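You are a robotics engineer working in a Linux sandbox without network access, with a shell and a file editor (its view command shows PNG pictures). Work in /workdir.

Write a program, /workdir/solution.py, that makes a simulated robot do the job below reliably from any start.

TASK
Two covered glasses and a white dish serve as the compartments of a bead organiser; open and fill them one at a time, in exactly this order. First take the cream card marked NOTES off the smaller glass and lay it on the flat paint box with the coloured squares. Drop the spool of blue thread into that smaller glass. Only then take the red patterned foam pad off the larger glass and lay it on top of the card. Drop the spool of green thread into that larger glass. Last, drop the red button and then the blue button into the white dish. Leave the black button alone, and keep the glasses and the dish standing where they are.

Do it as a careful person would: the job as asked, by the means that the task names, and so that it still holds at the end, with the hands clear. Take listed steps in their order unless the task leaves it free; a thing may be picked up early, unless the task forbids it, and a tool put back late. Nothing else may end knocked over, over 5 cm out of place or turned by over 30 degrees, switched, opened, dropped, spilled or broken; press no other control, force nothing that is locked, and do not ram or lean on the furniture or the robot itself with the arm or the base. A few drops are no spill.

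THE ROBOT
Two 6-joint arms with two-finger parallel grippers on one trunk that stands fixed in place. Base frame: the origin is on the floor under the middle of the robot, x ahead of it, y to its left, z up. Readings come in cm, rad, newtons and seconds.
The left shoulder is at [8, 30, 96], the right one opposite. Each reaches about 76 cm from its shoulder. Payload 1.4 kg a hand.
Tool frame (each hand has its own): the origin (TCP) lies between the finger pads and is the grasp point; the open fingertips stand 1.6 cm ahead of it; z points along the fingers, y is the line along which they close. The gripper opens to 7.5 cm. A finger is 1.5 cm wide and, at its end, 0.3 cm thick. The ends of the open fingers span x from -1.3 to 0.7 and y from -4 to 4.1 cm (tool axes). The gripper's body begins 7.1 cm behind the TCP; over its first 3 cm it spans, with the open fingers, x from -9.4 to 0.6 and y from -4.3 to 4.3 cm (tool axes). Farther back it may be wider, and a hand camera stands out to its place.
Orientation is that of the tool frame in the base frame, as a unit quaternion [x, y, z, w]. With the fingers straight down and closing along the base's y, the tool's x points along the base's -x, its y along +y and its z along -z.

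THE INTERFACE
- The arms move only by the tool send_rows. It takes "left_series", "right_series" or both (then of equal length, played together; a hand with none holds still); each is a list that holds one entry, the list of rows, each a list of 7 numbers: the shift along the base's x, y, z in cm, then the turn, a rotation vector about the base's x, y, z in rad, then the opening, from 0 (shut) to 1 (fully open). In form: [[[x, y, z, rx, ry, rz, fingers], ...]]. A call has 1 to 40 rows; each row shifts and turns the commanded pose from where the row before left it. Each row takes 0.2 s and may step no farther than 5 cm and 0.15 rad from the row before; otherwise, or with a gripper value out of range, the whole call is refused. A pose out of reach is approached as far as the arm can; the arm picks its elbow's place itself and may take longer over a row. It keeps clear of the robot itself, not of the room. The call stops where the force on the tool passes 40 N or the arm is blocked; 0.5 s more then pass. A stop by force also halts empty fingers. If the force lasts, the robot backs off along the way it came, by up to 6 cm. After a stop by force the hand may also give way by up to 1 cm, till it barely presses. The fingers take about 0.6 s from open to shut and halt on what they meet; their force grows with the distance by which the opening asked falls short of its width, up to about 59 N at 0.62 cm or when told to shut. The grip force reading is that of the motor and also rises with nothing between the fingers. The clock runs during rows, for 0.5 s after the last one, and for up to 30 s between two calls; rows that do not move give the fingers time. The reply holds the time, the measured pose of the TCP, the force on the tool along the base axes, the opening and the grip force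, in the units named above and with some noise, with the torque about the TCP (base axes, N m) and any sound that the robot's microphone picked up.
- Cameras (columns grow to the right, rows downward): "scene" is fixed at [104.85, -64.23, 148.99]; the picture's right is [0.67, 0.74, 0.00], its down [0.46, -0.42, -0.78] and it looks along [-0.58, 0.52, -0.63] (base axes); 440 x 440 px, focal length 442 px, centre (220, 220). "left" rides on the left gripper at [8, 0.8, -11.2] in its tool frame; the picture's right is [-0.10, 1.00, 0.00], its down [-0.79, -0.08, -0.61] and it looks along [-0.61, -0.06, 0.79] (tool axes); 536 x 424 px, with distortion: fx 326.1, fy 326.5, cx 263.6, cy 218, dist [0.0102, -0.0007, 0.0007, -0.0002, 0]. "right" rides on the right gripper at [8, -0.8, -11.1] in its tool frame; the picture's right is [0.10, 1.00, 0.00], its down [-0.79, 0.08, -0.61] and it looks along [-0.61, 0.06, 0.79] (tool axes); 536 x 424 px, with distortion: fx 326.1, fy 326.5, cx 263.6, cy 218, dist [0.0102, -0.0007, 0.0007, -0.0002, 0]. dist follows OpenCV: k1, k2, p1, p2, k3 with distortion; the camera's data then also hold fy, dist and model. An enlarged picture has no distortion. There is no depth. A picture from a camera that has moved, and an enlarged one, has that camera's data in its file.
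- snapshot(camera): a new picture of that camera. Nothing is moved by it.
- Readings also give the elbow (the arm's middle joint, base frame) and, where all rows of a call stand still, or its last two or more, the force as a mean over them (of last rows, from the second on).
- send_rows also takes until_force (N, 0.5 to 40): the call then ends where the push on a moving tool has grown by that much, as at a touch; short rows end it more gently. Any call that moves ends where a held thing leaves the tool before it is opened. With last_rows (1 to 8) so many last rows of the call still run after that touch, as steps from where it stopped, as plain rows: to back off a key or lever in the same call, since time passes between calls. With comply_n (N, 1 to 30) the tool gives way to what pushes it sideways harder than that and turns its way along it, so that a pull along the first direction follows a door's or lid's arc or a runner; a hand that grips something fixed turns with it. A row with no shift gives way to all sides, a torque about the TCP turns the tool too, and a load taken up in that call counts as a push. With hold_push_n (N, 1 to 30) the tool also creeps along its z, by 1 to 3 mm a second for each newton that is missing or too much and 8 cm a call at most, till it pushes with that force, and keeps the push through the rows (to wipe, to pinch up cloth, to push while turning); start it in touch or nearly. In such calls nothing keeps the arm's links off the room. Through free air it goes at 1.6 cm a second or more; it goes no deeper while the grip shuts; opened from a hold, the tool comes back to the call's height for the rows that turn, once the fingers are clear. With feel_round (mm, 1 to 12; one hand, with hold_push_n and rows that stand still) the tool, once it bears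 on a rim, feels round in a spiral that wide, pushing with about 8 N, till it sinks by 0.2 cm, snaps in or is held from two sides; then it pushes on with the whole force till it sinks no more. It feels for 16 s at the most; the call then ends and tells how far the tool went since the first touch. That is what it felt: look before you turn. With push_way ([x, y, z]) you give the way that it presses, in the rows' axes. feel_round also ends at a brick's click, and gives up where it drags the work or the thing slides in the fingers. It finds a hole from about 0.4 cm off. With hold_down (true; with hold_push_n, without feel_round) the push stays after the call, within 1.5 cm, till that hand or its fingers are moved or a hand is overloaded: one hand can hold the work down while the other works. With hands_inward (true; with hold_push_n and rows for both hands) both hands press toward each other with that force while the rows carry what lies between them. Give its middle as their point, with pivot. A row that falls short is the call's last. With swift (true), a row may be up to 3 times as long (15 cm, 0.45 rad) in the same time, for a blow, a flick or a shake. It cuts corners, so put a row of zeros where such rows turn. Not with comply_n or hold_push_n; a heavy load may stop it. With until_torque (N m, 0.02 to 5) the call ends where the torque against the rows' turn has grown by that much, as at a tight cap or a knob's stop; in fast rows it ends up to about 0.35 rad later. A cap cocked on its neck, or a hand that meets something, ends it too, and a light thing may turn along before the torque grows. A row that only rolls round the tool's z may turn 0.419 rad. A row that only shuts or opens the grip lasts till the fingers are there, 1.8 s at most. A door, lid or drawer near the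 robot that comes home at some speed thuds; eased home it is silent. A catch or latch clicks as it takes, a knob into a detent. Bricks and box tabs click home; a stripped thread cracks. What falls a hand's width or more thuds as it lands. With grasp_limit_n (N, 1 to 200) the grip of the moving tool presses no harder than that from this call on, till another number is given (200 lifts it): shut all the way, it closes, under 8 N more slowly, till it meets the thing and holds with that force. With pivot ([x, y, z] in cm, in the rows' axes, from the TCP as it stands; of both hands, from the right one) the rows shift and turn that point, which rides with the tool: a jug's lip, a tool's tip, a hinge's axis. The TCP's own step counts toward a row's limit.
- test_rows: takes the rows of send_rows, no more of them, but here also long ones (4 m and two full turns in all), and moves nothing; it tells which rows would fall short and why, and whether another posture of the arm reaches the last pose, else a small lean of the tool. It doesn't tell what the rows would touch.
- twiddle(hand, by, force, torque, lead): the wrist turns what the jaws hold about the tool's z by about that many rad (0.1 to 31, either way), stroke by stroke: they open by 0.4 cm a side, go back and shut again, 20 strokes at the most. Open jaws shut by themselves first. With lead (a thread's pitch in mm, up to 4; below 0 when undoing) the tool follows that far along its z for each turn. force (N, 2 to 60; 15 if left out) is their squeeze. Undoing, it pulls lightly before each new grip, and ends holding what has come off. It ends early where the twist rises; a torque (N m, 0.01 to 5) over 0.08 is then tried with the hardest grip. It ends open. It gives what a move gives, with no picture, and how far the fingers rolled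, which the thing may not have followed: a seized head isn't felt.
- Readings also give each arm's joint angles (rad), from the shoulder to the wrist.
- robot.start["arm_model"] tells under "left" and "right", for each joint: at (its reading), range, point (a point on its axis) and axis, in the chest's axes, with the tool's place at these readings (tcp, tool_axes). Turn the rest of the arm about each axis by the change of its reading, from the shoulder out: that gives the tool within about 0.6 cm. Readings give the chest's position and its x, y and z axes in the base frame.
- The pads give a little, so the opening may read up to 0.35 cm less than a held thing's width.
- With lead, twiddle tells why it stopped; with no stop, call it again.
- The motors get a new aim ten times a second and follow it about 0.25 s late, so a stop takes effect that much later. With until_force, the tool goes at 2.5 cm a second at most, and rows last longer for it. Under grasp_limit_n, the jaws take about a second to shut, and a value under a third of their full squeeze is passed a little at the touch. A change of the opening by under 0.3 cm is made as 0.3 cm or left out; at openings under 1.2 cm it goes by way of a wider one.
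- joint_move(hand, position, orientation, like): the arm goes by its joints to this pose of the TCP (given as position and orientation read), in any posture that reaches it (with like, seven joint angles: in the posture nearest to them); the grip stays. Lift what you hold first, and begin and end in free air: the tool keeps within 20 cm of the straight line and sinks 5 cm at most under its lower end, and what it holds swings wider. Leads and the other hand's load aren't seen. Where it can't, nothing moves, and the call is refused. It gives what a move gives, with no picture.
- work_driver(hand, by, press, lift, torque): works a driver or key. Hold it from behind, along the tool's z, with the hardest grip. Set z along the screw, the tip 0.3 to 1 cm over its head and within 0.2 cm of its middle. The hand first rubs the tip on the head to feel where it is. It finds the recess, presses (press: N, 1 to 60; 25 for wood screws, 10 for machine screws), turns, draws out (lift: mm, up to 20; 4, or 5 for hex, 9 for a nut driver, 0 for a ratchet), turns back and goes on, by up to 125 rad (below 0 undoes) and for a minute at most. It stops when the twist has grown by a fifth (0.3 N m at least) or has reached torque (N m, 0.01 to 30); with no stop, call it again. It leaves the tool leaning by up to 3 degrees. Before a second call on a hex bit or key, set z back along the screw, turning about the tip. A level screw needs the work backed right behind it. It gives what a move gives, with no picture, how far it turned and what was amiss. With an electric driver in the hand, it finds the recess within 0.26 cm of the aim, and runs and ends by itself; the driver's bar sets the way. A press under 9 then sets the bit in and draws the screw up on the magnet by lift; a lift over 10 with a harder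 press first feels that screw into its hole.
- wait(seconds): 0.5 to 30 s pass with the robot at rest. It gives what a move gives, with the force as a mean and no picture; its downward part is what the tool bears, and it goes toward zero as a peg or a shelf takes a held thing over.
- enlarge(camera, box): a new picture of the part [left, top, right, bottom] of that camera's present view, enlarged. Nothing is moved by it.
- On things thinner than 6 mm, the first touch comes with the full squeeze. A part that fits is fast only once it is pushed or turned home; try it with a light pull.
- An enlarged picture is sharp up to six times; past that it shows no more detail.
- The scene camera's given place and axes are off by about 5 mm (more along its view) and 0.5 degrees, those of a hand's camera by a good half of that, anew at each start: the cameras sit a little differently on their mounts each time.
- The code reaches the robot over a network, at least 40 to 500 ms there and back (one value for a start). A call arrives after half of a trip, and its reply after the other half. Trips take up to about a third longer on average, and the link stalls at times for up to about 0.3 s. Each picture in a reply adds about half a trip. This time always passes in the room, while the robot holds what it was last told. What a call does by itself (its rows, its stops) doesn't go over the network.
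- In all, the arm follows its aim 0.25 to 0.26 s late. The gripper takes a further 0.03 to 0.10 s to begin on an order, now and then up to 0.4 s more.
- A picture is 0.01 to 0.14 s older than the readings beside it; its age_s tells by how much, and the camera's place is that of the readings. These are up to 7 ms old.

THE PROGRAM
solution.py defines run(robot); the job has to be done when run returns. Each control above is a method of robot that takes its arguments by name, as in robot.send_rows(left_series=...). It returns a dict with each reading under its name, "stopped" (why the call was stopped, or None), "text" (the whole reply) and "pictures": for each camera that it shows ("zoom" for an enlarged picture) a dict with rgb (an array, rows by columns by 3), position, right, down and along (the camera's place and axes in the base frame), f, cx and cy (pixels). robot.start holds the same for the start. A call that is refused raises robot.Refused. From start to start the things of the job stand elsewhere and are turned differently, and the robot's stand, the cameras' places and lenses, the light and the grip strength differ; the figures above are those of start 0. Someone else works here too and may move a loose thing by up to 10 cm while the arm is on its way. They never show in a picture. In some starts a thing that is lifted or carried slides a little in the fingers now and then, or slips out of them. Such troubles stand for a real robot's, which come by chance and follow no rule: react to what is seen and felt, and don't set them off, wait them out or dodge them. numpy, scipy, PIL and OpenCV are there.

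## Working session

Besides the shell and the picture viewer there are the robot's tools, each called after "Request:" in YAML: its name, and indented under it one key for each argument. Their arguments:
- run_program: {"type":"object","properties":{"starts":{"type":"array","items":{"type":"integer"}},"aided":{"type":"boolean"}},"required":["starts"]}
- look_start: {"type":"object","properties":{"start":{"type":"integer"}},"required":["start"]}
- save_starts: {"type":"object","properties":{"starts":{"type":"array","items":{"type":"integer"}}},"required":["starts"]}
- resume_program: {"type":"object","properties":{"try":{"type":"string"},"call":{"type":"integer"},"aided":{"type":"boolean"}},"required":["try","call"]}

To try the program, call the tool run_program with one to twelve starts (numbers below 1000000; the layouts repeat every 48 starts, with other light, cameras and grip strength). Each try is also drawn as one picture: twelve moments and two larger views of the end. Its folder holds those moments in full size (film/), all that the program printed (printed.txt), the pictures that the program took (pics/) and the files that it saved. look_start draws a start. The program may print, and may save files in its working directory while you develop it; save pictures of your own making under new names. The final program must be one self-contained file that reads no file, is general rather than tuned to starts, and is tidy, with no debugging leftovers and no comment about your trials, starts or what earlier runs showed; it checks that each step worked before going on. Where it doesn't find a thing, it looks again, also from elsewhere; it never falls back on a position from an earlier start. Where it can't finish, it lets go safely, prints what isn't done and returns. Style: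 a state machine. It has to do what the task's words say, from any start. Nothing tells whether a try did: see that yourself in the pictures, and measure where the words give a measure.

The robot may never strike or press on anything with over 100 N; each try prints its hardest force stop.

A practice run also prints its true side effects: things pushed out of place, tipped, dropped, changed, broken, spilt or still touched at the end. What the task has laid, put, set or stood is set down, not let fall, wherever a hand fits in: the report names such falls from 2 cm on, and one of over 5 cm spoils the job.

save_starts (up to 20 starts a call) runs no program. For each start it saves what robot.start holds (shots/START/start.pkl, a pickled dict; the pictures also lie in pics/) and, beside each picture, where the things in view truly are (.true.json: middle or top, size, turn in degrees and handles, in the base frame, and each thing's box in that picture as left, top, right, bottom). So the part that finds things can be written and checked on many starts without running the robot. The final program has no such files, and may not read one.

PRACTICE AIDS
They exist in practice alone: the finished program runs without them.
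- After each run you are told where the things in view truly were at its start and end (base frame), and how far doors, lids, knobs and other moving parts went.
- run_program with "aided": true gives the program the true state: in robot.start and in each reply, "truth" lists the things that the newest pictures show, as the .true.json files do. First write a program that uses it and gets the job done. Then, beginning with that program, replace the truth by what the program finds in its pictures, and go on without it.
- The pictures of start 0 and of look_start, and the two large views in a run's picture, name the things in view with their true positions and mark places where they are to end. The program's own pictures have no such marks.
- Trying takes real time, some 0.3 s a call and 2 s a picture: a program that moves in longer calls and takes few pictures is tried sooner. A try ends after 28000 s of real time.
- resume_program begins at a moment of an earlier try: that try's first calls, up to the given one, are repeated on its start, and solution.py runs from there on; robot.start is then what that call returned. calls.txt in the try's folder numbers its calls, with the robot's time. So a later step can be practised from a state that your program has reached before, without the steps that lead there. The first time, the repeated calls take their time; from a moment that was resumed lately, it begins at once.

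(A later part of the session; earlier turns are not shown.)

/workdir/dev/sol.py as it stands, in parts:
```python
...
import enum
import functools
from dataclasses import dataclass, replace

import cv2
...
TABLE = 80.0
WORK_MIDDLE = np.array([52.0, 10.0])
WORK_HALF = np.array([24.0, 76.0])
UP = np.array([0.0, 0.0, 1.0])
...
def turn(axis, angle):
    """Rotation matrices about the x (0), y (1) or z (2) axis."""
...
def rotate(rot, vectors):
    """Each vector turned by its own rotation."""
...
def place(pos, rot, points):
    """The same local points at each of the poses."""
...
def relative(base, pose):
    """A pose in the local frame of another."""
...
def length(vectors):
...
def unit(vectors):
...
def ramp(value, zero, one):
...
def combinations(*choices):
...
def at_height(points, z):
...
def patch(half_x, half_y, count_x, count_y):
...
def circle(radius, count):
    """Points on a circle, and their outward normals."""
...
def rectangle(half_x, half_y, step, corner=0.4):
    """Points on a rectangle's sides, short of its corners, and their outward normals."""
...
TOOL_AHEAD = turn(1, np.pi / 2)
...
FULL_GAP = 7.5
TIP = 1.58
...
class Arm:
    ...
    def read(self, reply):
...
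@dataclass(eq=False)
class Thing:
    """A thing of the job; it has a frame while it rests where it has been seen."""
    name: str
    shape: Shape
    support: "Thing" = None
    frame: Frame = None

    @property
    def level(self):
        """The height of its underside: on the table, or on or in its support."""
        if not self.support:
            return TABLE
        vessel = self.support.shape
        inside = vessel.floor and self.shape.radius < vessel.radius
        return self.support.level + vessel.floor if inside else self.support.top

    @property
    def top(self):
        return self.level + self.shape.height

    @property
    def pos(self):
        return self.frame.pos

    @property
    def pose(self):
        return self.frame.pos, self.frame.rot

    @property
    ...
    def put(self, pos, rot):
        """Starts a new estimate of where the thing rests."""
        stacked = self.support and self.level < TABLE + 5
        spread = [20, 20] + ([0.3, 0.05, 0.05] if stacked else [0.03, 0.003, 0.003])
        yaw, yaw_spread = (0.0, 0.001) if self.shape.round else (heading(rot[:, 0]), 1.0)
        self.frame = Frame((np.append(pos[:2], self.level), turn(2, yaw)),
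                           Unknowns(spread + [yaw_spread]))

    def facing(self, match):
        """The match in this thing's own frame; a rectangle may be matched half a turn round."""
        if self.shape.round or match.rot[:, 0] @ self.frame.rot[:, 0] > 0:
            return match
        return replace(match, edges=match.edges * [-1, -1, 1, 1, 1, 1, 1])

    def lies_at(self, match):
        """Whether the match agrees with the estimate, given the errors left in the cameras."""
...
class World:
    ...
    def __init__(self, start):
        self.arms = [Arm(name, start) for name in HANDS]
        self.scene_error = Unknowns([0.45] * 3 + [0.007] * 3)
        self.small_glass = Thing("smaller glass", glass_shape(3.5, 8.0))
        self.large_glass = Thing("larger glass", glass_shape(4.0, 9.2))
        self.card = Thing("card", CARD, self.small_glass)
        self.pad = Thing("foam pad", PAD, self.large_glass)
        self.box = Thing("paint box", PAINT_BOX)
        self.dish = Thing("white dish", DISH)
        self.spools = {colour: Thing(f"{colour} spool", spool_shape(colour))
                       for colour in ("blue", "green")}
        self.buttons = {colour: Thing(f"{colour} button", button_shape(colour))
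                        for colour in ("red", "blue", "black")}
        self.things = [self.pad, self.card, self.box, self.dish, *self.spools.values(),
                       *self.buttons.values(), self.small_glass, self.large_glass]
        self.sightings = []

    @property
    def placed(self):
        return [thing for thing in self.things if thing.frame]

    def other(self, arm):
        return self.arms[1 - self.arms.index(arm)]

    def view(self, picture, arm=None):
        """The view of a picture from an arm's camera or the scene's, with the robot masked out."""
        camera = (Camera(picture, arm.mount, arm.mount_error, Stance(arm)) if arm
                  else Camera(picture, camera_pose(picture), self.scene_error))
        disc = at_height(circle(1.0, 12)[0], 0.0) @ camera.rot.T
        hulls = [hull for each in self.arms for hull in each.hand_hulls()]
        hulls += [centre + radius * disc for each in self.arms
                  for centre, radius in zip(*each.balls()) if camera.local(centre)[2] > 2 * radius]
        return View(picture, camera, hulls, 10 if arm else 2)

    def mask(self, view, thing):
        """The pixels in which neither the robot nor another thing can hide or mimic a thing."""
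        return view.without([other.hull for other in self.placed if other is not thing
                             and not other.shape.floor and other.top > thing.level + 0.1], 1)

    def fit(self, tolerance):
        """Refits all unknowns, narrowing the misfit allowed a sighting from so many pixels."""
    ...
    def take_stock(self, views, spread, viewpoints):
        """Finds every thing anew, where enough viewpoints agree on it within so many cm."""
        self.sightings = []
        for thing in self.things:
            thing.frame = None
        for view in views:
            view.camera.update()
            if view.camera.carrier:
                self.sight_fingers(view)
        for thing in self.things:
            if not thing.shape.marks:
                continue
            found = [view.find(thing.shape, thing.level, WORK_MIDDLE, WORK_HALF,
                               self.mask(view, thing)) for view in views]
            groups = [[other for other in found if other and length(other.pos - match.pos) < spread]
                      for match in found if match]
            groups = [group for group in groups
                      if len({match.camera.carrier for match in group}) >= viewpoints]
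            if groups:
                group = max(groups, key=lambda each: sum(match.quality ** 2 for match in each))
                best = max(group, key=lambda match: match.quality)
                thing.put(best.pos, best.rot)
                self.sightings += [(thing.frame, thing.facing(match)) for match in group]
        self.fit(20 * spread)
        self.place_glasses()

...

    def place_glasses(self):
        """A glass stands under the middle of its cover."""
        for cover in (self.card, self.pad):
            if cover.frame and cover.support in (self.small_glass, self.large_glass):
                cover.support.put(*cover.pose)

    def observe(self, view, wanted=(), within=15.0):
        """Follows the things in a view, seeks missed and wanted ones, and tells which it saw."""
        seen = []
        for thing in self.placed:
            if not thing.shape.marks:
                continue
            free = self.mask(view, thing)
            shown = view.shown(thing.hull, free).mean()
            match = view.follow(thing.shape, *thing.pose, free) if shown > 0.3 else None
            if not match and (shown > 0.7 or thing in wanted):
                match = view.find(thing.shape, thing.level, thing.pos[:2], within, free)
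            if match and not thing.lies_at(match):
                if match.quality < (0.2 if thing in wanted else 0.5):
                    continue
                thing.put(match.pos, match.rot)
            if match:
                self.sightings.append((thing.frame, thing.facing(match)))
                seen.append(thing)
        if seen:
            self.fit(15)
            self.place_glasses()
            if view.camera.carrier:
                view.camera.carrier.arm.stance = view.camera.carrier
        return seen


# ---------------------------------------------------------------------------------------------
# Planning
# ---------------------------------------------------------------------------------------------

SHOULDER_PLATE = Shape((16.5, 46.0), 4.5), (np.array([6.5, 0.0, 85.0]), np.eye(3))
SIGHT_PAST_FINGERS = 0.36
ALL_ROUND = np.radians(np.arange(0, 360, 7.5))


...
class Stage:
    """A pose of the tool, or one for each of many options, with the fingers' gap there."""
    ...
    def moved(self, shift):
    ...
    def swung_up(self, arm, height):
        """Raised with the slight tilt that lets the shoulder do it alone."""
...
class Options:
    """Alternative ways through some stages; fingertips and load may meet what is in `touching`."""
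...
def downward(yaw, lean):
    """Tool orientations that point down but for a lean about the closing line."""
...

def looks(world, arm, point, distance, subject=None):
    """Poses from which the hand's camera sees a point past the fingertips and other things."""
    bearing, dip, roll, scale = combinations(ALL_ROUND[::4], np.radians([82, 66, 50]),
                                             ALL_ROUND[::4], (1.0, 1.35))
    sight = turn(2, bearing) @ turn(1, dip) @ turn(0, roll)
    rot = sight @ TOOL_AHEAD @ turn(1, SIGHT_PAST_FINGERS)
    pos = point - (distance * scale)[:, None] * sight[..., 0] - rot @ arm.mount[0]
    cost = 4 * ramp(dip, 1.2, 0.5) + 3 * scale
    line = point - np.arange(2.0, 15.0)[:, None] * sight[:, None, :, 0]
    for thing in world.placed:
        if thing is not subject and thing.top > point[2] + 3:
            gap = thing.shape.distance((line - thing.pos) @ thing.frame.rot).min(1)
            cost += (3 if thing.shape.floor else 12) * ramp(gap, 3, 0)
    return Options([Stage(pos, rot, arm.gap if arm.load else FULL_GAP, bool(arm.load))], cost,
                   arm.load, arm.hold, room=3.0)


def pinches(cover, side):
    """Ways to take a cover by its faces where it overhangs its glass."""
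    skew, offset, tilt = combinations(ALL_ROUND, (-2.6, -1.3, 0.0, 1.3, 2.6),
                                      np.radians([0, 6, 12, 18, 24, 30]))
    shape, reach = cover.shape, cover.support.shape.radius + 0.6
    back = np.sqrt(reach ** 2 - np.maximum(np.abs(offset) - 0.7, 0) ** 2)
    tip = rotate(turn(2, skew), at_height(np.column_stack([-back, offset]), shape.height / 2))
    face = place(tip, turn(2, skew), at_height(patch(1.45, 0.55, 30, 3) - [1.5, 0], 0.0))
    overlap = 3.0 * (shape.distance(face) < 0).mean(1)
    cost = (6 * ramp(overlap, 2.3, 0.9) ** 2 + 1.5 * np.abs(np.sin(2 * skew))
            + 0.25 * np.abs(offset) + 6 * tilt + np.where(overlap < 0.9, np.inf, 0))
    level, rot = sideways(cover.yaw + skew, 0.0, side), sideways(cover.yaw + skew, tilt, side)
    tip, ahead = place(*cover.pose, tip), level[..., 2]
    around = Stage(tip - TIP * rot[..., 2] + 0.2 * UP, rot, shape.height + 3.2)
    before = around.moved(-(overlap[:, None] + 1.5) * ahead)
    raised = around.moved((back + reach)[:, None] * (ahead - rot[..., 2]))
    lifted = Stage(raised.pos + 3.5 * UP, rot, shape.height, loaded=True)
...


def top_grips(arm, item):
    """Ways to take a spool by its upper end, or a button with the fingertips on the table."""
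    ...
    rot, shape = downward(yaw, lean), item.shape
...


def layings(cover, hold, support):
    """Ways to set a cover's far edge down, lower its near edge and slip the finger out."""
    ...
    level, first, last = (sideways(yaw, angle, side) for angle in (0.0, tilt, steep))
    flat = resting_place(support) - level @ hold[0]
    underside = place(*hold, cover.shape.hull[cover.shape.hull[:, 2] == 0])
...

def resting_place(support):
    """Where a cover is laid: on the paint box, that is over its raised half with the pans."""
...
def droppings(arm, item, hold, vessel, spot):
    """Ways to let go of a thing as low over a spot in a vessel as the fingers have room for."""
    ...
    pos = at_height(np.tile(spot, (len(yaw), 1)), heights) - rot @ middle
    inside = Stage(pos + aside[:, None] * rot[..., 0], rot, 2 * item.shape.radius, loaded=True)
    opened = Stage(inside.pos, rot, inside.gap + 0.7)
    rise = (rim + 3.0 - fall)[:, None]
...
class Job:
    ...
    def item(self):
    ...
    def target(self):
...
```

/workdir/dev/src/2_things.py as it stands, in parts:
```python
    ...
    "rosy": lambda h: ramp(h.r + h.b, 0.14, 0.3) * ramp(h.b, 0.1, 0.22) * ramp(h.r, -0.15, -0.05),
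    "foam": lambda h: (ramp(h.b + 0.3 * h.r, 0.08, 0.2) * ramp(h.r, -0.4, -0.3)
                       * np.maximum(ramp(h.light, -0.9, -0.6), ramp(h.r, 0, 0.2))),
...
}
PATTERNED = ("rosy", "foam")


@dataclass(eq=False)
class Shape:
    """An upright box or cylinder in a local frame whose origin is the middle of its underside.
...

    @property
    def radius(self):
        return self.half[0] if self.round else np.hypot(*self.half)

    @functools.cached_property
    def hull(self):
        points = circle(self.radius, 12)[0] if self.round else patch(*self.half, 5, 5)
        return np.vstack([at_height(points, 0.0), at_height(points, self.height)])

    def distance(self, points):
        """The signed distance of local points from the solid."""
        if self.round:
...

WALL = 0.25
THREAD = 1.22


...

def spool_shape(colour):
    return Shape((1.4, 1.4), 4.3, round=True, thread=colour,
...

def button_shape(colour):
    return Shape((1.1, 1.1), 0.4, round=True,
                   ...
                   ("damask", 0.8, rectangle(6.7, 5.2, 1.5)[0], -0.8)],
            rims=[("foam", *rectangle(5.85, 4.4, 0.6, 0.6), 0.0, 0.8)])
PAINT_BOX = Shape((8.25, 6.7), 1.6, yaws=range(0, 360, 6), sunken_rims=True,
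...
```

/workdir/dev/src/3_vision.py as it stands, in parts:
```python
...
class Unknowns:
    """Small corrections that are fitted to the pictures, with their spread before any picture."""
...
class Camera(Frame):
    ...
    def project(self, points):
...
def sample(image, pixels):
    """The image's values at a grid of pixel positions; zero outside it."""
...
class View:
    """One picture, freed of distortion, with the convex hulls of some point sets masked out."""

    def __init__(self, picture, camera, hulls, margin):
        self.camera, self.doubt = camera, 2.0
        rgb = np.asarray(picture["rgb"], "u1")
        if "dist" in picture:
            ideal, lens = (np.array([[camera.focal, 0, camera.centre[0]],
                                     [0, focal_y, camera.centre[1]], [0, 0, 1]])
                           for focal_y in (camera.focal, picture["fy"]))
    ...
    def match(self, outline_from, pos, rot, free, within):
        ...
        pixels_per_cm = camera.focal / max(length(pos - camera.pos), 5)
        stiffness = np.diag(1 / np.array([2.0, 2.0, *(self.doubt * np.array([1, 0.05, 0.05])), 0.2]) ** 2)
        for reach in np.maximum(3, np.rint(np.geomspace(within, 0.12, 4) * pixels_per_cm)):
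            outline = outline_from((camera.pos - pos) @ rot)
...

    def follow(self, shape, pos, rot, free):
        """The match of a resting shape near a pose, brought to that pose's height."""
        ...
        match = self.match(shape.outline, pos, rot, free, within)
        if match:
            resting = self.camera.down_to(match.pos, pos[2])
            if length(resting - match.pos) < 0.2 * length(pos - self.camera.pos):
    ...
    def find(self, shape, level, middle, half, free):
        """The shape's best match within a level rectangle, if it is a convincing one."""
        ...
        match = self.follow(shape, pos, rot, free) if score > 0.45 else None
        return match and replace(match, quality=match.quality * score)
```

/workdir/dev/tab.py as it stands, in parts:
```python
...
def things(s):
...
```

View /workdir/pics/a.png

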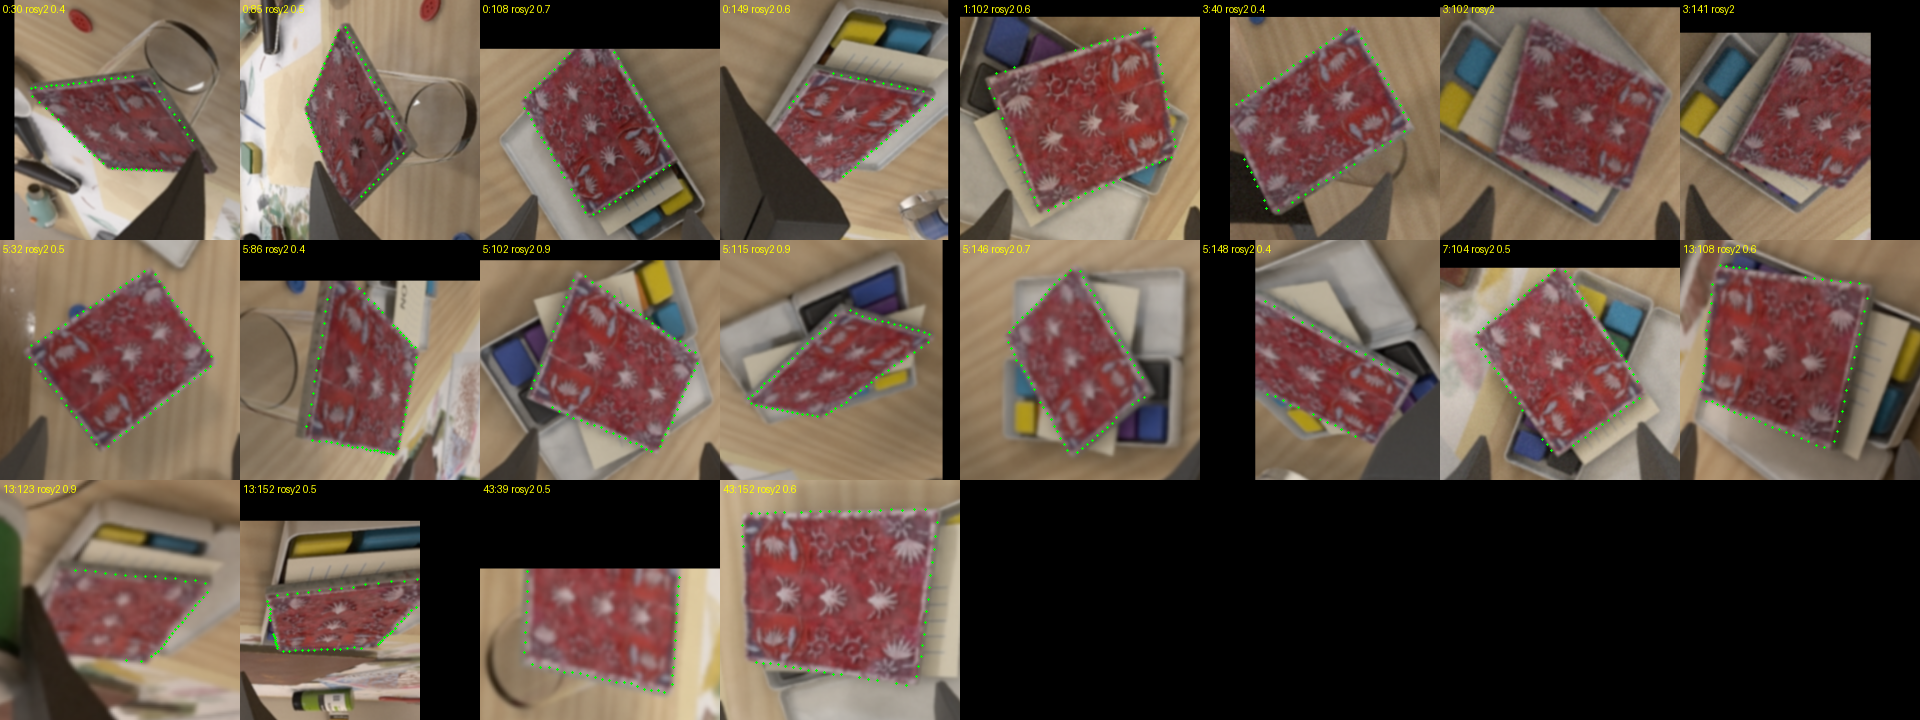

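```bash
cd /workdir/dev && cat > ed.py <<'EOF'
"""ed(part, old, new): exact replacement in dev/src"""
import glob
def ed(part,old,new,end=None):
    p=glob.glob(f'/workdir/dev/src/{part}_*.py')[0];s=open(p).read()
    assert s.count(old)==1,(s.count(old),old)
    a=s.index(old);b=a+len(old) if end is None else (s.index(end,a) if end else len(s))
    open(p,'w').write(s[:a]+new+s[b:])
EOF
python - <<'EOF'
from ed import ed
# ---- things
ed(2,'    "foam": lambda','','    **{pan')
ed(2,'PATTERNED = ("rosy", "foam")','PATTERNED = ("rosy",)')
ed(2,'("foam", *rectangle(5.85, 4.4, 0.6, 0.6), 0.0, 0.8)','("rosy", *rectangle(5.82, 4.37, 0.6, 0.6), 0.8, 0.8)')
ed(2,'''    @functools.cached_property
    def hull''','''    @property
    def width(self):
        """What the fingers close on: a cover's thickness, or another thing's girth."""
        return self.height if self.flat else 2 * self.half[1]

    @property
    def flat(self):
        return self.half[1] > 4 * self.height

    @functools.cached_property
    def hull''')
ed(2,'''WALL = 0.25
THREAD = 1.22
''','''class LyingSpool(Shape):
    """A spool on its side, with its axis along the local x; its outline is that of the thread."""

    def outline(self, eye):
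        axle = self.half[1] * UP
        across = (eye - axle) * [0, 1, 1]
        facing, parts = THREAD * unit(across), []
        for side, end in zip((-1, 1), np.outer((-1, 1), [1.0, 0.0, 0.0])):
            flank = turn(0, side * np.arccos(min(THREAD / length(across), 1))) @ facing
            arc = turn(0, np.linspace(-0.8, 0.8, 6)) @ facing
            parts += [(self.thread, axle + flank + np.linspace(-1.3 * end, 1.3 * end, 8),
                       np.tile(end, (8, 1))),
                      (self.thread, axle + arc + 1.75 * end, unit(np.cross(arc, end)))]
        return parts
''')
ed(2,'''PATTERNED = ("rosy",)
''','''PATTERNED = ("rosy",)
WALL = 0.25
THREAD = 1.22
''')
ed(2,'def spool_shape','''def spool_shapes(colour):
    """A spool standing, and on its side."""
    return [Shape((1.4, 1.4), 4.3, round=True, thread=colour,
                  marks=[("white", 4.3, circle(1.0, 12)[0], 0.5),
                         ("white", 4.3, circle(2.1, 12)[0], -0.3),
                         (colour, 1.5, circle(0.6, 6)[0], 0.5)],
                  rims=[("white", *circle(1.4, 24), 3.9, 4.3)]),
            LyingSpool((2.15, 1.4), 2.8, yaws=range(0, 180, 15), thread=colour,
                       marks=[(colour, 1.8, patch(1.4, 0.8, 4, 3), 0.7),
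                              (colour, 1.8, rectangle(2.6, 1.8, 1.0)[0], -0.7),
                              ("white", 2.3, patch(2.0, 0.6, 2, 3), 0.4)])]


''','def button_shape')
# ---- vision
ed(3,'''    """One picture, freed of distortion, with the convex hulls of some point sets masked out."""

    def __init__(self, picture, camera, hulls, margin):
        self.camera, self.doubt = camera, 2.0
''','''    """One picture, freed of distortion, with the convex hulls of some point sets masked out.

    doubt: by about how many cm things may seem higher or lower than they are.
    """

    def __init__(self, picture, camera, hulls, margin, doubt):
        self.camera, self.doubt = camera, doubt
''')
ed(3,'''        stiffness = np.diag(1 / np.array([2.0, 2.0, *(self.doubt * np.array([1, 0.05, 0.05])), 0.2]) ** 2)
''','''        tilt = 0.05 * self.doubt
        stiffness = np.diag(1 / np.array([2.0, 2.0, self.doubt, tilt, tilt, 0.2]) ** 2)
''')
ed(3,'''        if match:
            resting''','''        if match and self.marked(shape, match, free):
            resting''')
ed(3,'''    def follow(self''','''    def marked(self, shape, match, free):
        """Whether the shape's colours fill a matched outline."""
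        ratings = []
        for colour, height, points, weight in shape.marks:
            points = place(match.pos, match.rot, at_height(points, height))
            if weight > 0 and colour != "wood":
                rating = self.colour(colour, self.camera.project(points)[None])[0]
                ratings.extend(rating[self.shown(points, free)])
        return sum(ratings) > 0.3 * len(ratings)

    def follow(self''')
ed(3,'''        return match and replace(match, quality=match.quality * score)
''','''        return match and replace(match, quality=match.quality * score)

    def area_of(self, shape, middle, radius):
        """How many square cm of a level disc show the shape's colours."""
        points = patch(radius, radius, 41, 41)
        pixels = self.camera.project(middle + at_height(points[length(points) < radius], 0.0))[None]
        ratings = [self.colour(colour, pixels) for colour, _, _, weight in shape.marks
                   if weight > 0 and colour != "wood"]
        return np.pi * radius ** 2 * np.mean(np.max(ratings, 0) * sample(self.free, pixels))
''')
# ---- world
ed(4,'''@dataclass(eq=False)
class Thing:''','''class Thing:
    """A thing of the job and the shapes in which it may rest; it has a frame while it rests."""

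    def __init__(self, name, *shapes, support=None):
        self.name, self.shapes, self.shape, self.support = name, shapes, shapes[0], support
        self.frame = self.last_place = None
        self.touched = False

    def level_on(self, support):
        """The height of its underside: on the table, or on or in a support."""
        if not support:
            return TABLE
        if support.shape.floor and not self.shape.flat:
            return support.level + support.shape.floor
        return support.top

    @property
    def level(self):
        return self.level_on(self.support)

''','''    @property
    def top''')
ed(4,'''                           Unknowns(spread + [yaw_spread]))
''','''                           Unknowns(spread + [yaw_spread]))
        self.last_place = self.pos

    def inset(self, point):
        """How far inside this thing's footprint a point lies; negative outside it."""
        local = ((point - self.pos) @ self.frame.rot)[:2]
        return np.min(self.shape.half - (length(local) if self.shape.round else np.abs(local)))
''')
ed(4,'CARD, self.small_glass)','CARD, support=self.small_glass)')
ed(4,'PAD, self.large_glass)','PAD, support=self.large_glass)')
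ed(4,'spool_shape(colour)','*spool_shapes(colour)')
ed(4,'''        self.sightings = []

    @property''','''        self.sightings = []
        self.calibrated = False

    @property''')
ed(4,'10 if arm else 2)','10 if arm else 2, 0.5 if self.calibrated else 2.0)')
ed(4,'''            if not thing.shape.marks:
                continue
            found''','''            if self.covered(thing):
                continue
            found''')
ed(4,'''    def other(self''','''    def covered(self, thing):
        return any(cover.support is thing for cover in (self.card, self.pad))

    def other(self''')
ed(4,'    def place_glasses','''    def place_glasses(self):
        """A glass stands under the middle of its cover until a finger has come to that."""
        for cover in (self.card, self.pad):
            if cover.frame and not cover.touched:
                cover.support.put(*cover.pose)

    def observe(self, view, wanted=None, within=13.0):
        """Follows the things in a view, seeks missed ones nearby, and tells which it saw."""
        seen = []
        for thing in self.placed:
            if self.covered(thing):
                continue
            free = self.mask(view, thing)
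            shown = view.shown(thing.hull, free).mean()
            match = view.follow(thing.shape, *thing.pose, free) if shown > 0.3 else None
            if not match and (shown > 0.7 or thing is wanted):
                match = view.find(thing.shape, thing.level, thing.pos[:2], within, free)
            if match and not thing.lies_at(match):
                off_support = thing.touched and thing.support and thing.support.inset(match.pos) < 0
                if off_support or match.quality < (0.25 if thing is wanted else 0.5):
                    continue
                thing.put(match.pos, match.rot)
            if match:
                self.sightings.append((thing.frame, thing.facing(match)))
                seen.append(thing)
        if seen:
            self.fit(15)
            self.place_glasses()
            if view.camera.carrier:
                view.camera.carrier.arm.stance = view.camera.carrier
        return seen

    def discover(self, view, thing):
        """Seeks a thing all over a view, in each of its shapes and on whatever may bear it."""
        supports = [thing.support]
        if thing.touched:
            supports = [other for other in self.placed
                        if other is not thing and other.shape.radius > 3] + [None]
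        finds = []
        for support, shape in itertools.product(supports, thing.shapes):
            trial = Thing(thing.name, shape, support=support)
            bounded = thing.touched and support
            area = (support.pos[:2], support.shape.radius) if bounded else (WORK_MIDDLE, WORK_HALF)
            match = view.find(shape, trial.level, *area, self.mask(view, trial))
            if match and match.quality > 0.3 and not (bounded and support.inset(match.pos) < 0):
                finds.append((match.quality + 0.2 * bool(bounded), match, trial))
        if finds:
            _, match, trial = max(finds, key=lambda find: find[0])
            thing.shape, thing.support = trial.shape, trial.support
            thing.put(match.pos, match.rot)
        return bool(finds)

    def shows_inside(self, view, item, vessel):
        """Whether a view from above shows a spool or a button in a vessel."""
        shape = item.shapes[0]
        middle = vessel.pos + (vessel.shape.floor + shape.height / 2) * UP
        return view.area_of(shape, middle, vessel.shape.radius - 0.5) > 1.7 * shape.radius ** 2
''','')
ed(4,'if other is not thing\n                             and not other.shape.floor','if other.name != thing.name\n                             and not other.shape.floor')
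ed(1,'import functools\n','import functools\nimport itertools\n')
# ---- planning
ed(5,'def looks(','''def obscured(world, eyes, point, subject):
    """The cost of having tall things near the lines of sight from some eyes to a point."""
    lines = point + np.arange(1.0, 15.0)[:, None] * unit(eyes - point)[:, None]
    cost = np.zeros(len(eyes))
    for thing in world.placed:
        if thing is not subject and thing.top > point[2] + 3:
            gap = thing.shape.distance((lines - thing.pos) @ thing.frame.rot).min(1)
            cost += (4 if thing.shape.floor else 10) * ramp(gap, 2.5, 0)
    return cost


def looks(world, arm, point, distance, subject=None):
    """Poses from which the hand's camera sees a point past the fingertips and other things."""
    bearing, dip, roll, scale = combinations(ALL_ROUND[::4], np.radians([82, 66, 50]),
                                             ALL_ROUND[::4], (1.0, 1.35))
    sight = turn(2, bearing) @ turn(1, dip) @ turn(0, roll)
    rot = sight @ TOOL_AHEAD @ turn(1, SIGHT_PAST_FINGERS)
    eyes = point - (distance * scale)[:, None] * sight[..., 0]
    stage = Stage(eyes - rot @ arm.mount[0], rot, arm.gap if arm.load else FULL_GAP, bool(arm.load))
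    cost = 4 * ramp(dip, 1.3, 0.5) + 3 * scale + obscured(world, eyes, point, subject)
    return Options([stage], cost, arm.load, arm.hold, room=3.0)


def grips(world, arm, item):
    """The kinds of grip that suit a thing as it rests."""
    if not item.shape.flat:
        return [top_grips(world, arm, item, spare) for spare in (2.4, 1.3)]
    on_glass = item.level > TABLE + 5
    return [pinches(item, side) for side in (1, -1) if on_glass]


''','def pinches')
ed(5,'''    face = place(tip''','''    tip[:, :2] += relative(cover.pose, cover.support.pose)[0][:2]
    face = place(tip''')
ed(5,'def top_grips','''def top_grips(world, arm, item, spare):
    """Ways to take a spool by its upper part, or a button with the fingertips on the table."""
    yaw, lean = combinations(ALL_ROUND, np.radians(np.arange(-40, 41, 10)))
    rot, shape = downward(yaw, lean), item.shape
    if shape.thread:
        pos = item.pos + (shape.height - 0.7) * UP - rot @ [-0.3, 0, 0]
        askew = 0.0 if shape.round else np.abs(np.sin(yaw - item.yaw))
        cost = 3 * np.abs(lean) + np.where(askew < 0.35, 10 * askew, np.inf)
    else:
        corner = np.column_stack([0.5 * np.clip(-3 * rot[:, 2, 0], -1, 1), 0 * yaw, 0 * yaw + TIP])
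        pos, cost = item.pos - rotate(rot, corner), 8 * np.abs(lean)
    around = Stage(pos, rot, shape.width + spare)
    closing = around if shape.thread else around.moved(-0.55 * UP)
    before = around.swung_up(arm, min(shape.height, 2.3) + 1.3)
    lifted = Stage(pos, rot, shape.width, loaded=True).swung_up(arm, 4.0)
    cost += 6 / spare + obscured(world, before.pos + before.rot @ arm.mount[0],
                                 item.pos + shape.height * UP, item)
    return Options([before.swung_up(arm, 5.0), before, around, closing, lifted], cost,
                   item, relative((pos, rot), item.pose), touching=(item.support,))


def releases(world, arm, item, hold, target):
    """The ways to let go of a thing at a target; with none, on a free spot of the table."""
    if not target:
        return settings_down(world, arm, item, hold)
    if item.shape.flat:
        return layings(item, hold, target)
    aside = {world.buttons["red"]: -1.0, world.buttons["blue"]: 1.0}.get(item, 0.0)
    return droppings(arm, item, hold, target, target.pos[:2] + [0, aside])


def settings_down(world, arm, item, hold):
    """Ways to set a spool or a button down in the open, where both arms reach it."""
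    x, y, yaw = combinations((44.0, 48.0, 52.0), np.arange(-24.0, 25.0, 4.0), ALL_ROUND[::3])
    spots, rot = at_height(np.column_stack([x, y]), TABLE + 0.1), turn(2, yaw) @ hold[1].T
    down = Stage(spots - rot @ hold[0], rot, item.shape.width, loaded=True)
    opened = Stage(down.pos, rot, down.gap + 1.2)
    crowding = sum(ramp(thing.shape.distance((spots - thing.pos) @ thing.frame.rot), 9, 2) ** 2
                   for thing in world.placed if thing is not item)
    return Options([down.swung_up(arm, 5.0), down, opened, opened.swung_up(arm, 6.0)],
                   8 * crowding + 0.15 * np.abs(y + 10 * arm.side), item, hold, touching=(None,))


''','def layings')
ed(5,'flat = resting_place(support) - level @ hold[0]','flat = resting_place(support) - level @ (hold[0] + [0, 0, SLIDE_ON_RELEASE])')
ed(5,'SIGHT_PAST_FINGERS = 0.36\n','SIGHT_PAST_FINGERS = 0.36\nSLIDE_ON_RELEASE = 0.9\n')
ed(5,'rot, 2 * item.shape.radius, loaded=True)\n    opened = Stage(inside','rot, item.shape.width, loaded=True)\n    opened = Stage(inside')
EOF
cat t7.py; grep -h "#.*\[" ../runs/009*/printed.txt | grep -v "saw\|glide\|t=" | cut -c1-600
```

```text
"""planner feasibility on the saved layouts"""
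from dv import *
from tab import things
PARK=np.array([.35,-.35,.45,1.2,0,0])
def park(a): a.reading=PARK*[a.side,1,1,1,1,1]
def ang(st): return np.degrees(np.arcsin(-st.rot[2,2]))
for s in map(int,sys.argv[1:]):
    if s==29: continue
    d=pickle.load(open(f'/workdir/shots/{s}/start.pkl','rb'));w=World(d);T=things(s)
    if s<11: T+=[t for t in things(s+48) if not any(t['name']==o['name'] and length(np.subtract(t['centre'],o['centre']))<3 for o in T)]
    tr=named(T)
    for t in w.things:
        if t.name in tr: t.put(*tr[t.name])
    w.place_glasses();line=[];t0=time.time()
    for item,dest in((w.card,w.box),(w.spools['blue'],w.small_glass),(w.pad,w.card),(w.spools['green'],w.large_glass),(w.buttons['red'],w.dish),(w.buttons['blue'],w.dish)):
        if not(item.frame and dest.frame): line.append('?');continue
        for a in w.arms: park(a)
        C=[];cover=item in(w.card,w.pad)
        for a in w.arms:
            P=Planner(w,a)
            for o in([pinches(item,1),pinches(item,-1)] if cover else [top_grips(a,item)]):
                g=P.best(o)
                r=g and P.best(layings(item,g.hold,dest) if cover else droppings(a,item,g.hold,dest,dest.pos[:2]))
                if r: C.append((g.cost+r.cost,a,P,g,r))
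        if not C: line.append('FAIL '+item.name);continue
        c,a,P,g,r=min(C,key=lambda x:x[0])
        r1=P.route(g.posture,g.stages[0].gap);a.reading=solve_posture(a.base,g.stages[-1].pos,g.stages[-1].rot);a.load,a.hold=item,g.hold
        r2=P.route(r.posture,r.stages[0].gap);a.load=a.hold=None
        p,R=compose((r.stages[1].pos,r.stages[1].rot),g.hold)
        x='%s%d %.0f/%.0f %.0f,%.0f'%(a.name[0],len(C),g.cost,r.cost,ang(g.stages[2]),ang(r.stages[1]))+('' if r1 is not None and r2 is not None else ' NOROUTE')
        if cover:
            x+=' sk%.0f as%.0f'%(np.degrees(np.arcsin(abs(g.hold[1][0,0]))),np.degrees(np.arcsin(abs(np.sin(heading(R[:,0])-dest.yaw)))))
            item.support=dest;item.put(resting_place(dest),R)
        else: x+=' f%.1f'%(p[2]-80-dest.shape.floor);item.frame=None
        line.append(x)
    print(s,' | '.join(line),'%.0fs'%(time.time()-t0),flush=True)
   #158 stopped in row 1 (right hand): the force on the tool passed its limit at 40 N (the readings are from after the stop); the commanded pose is now the measured one ['stops so far: 1, the hardest at 40 N', 'stopped in row 1 (right hand): the force on the tool passed its limit at 40 N (the readings are from after the stop); the commanded pose is now the measured one']
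```

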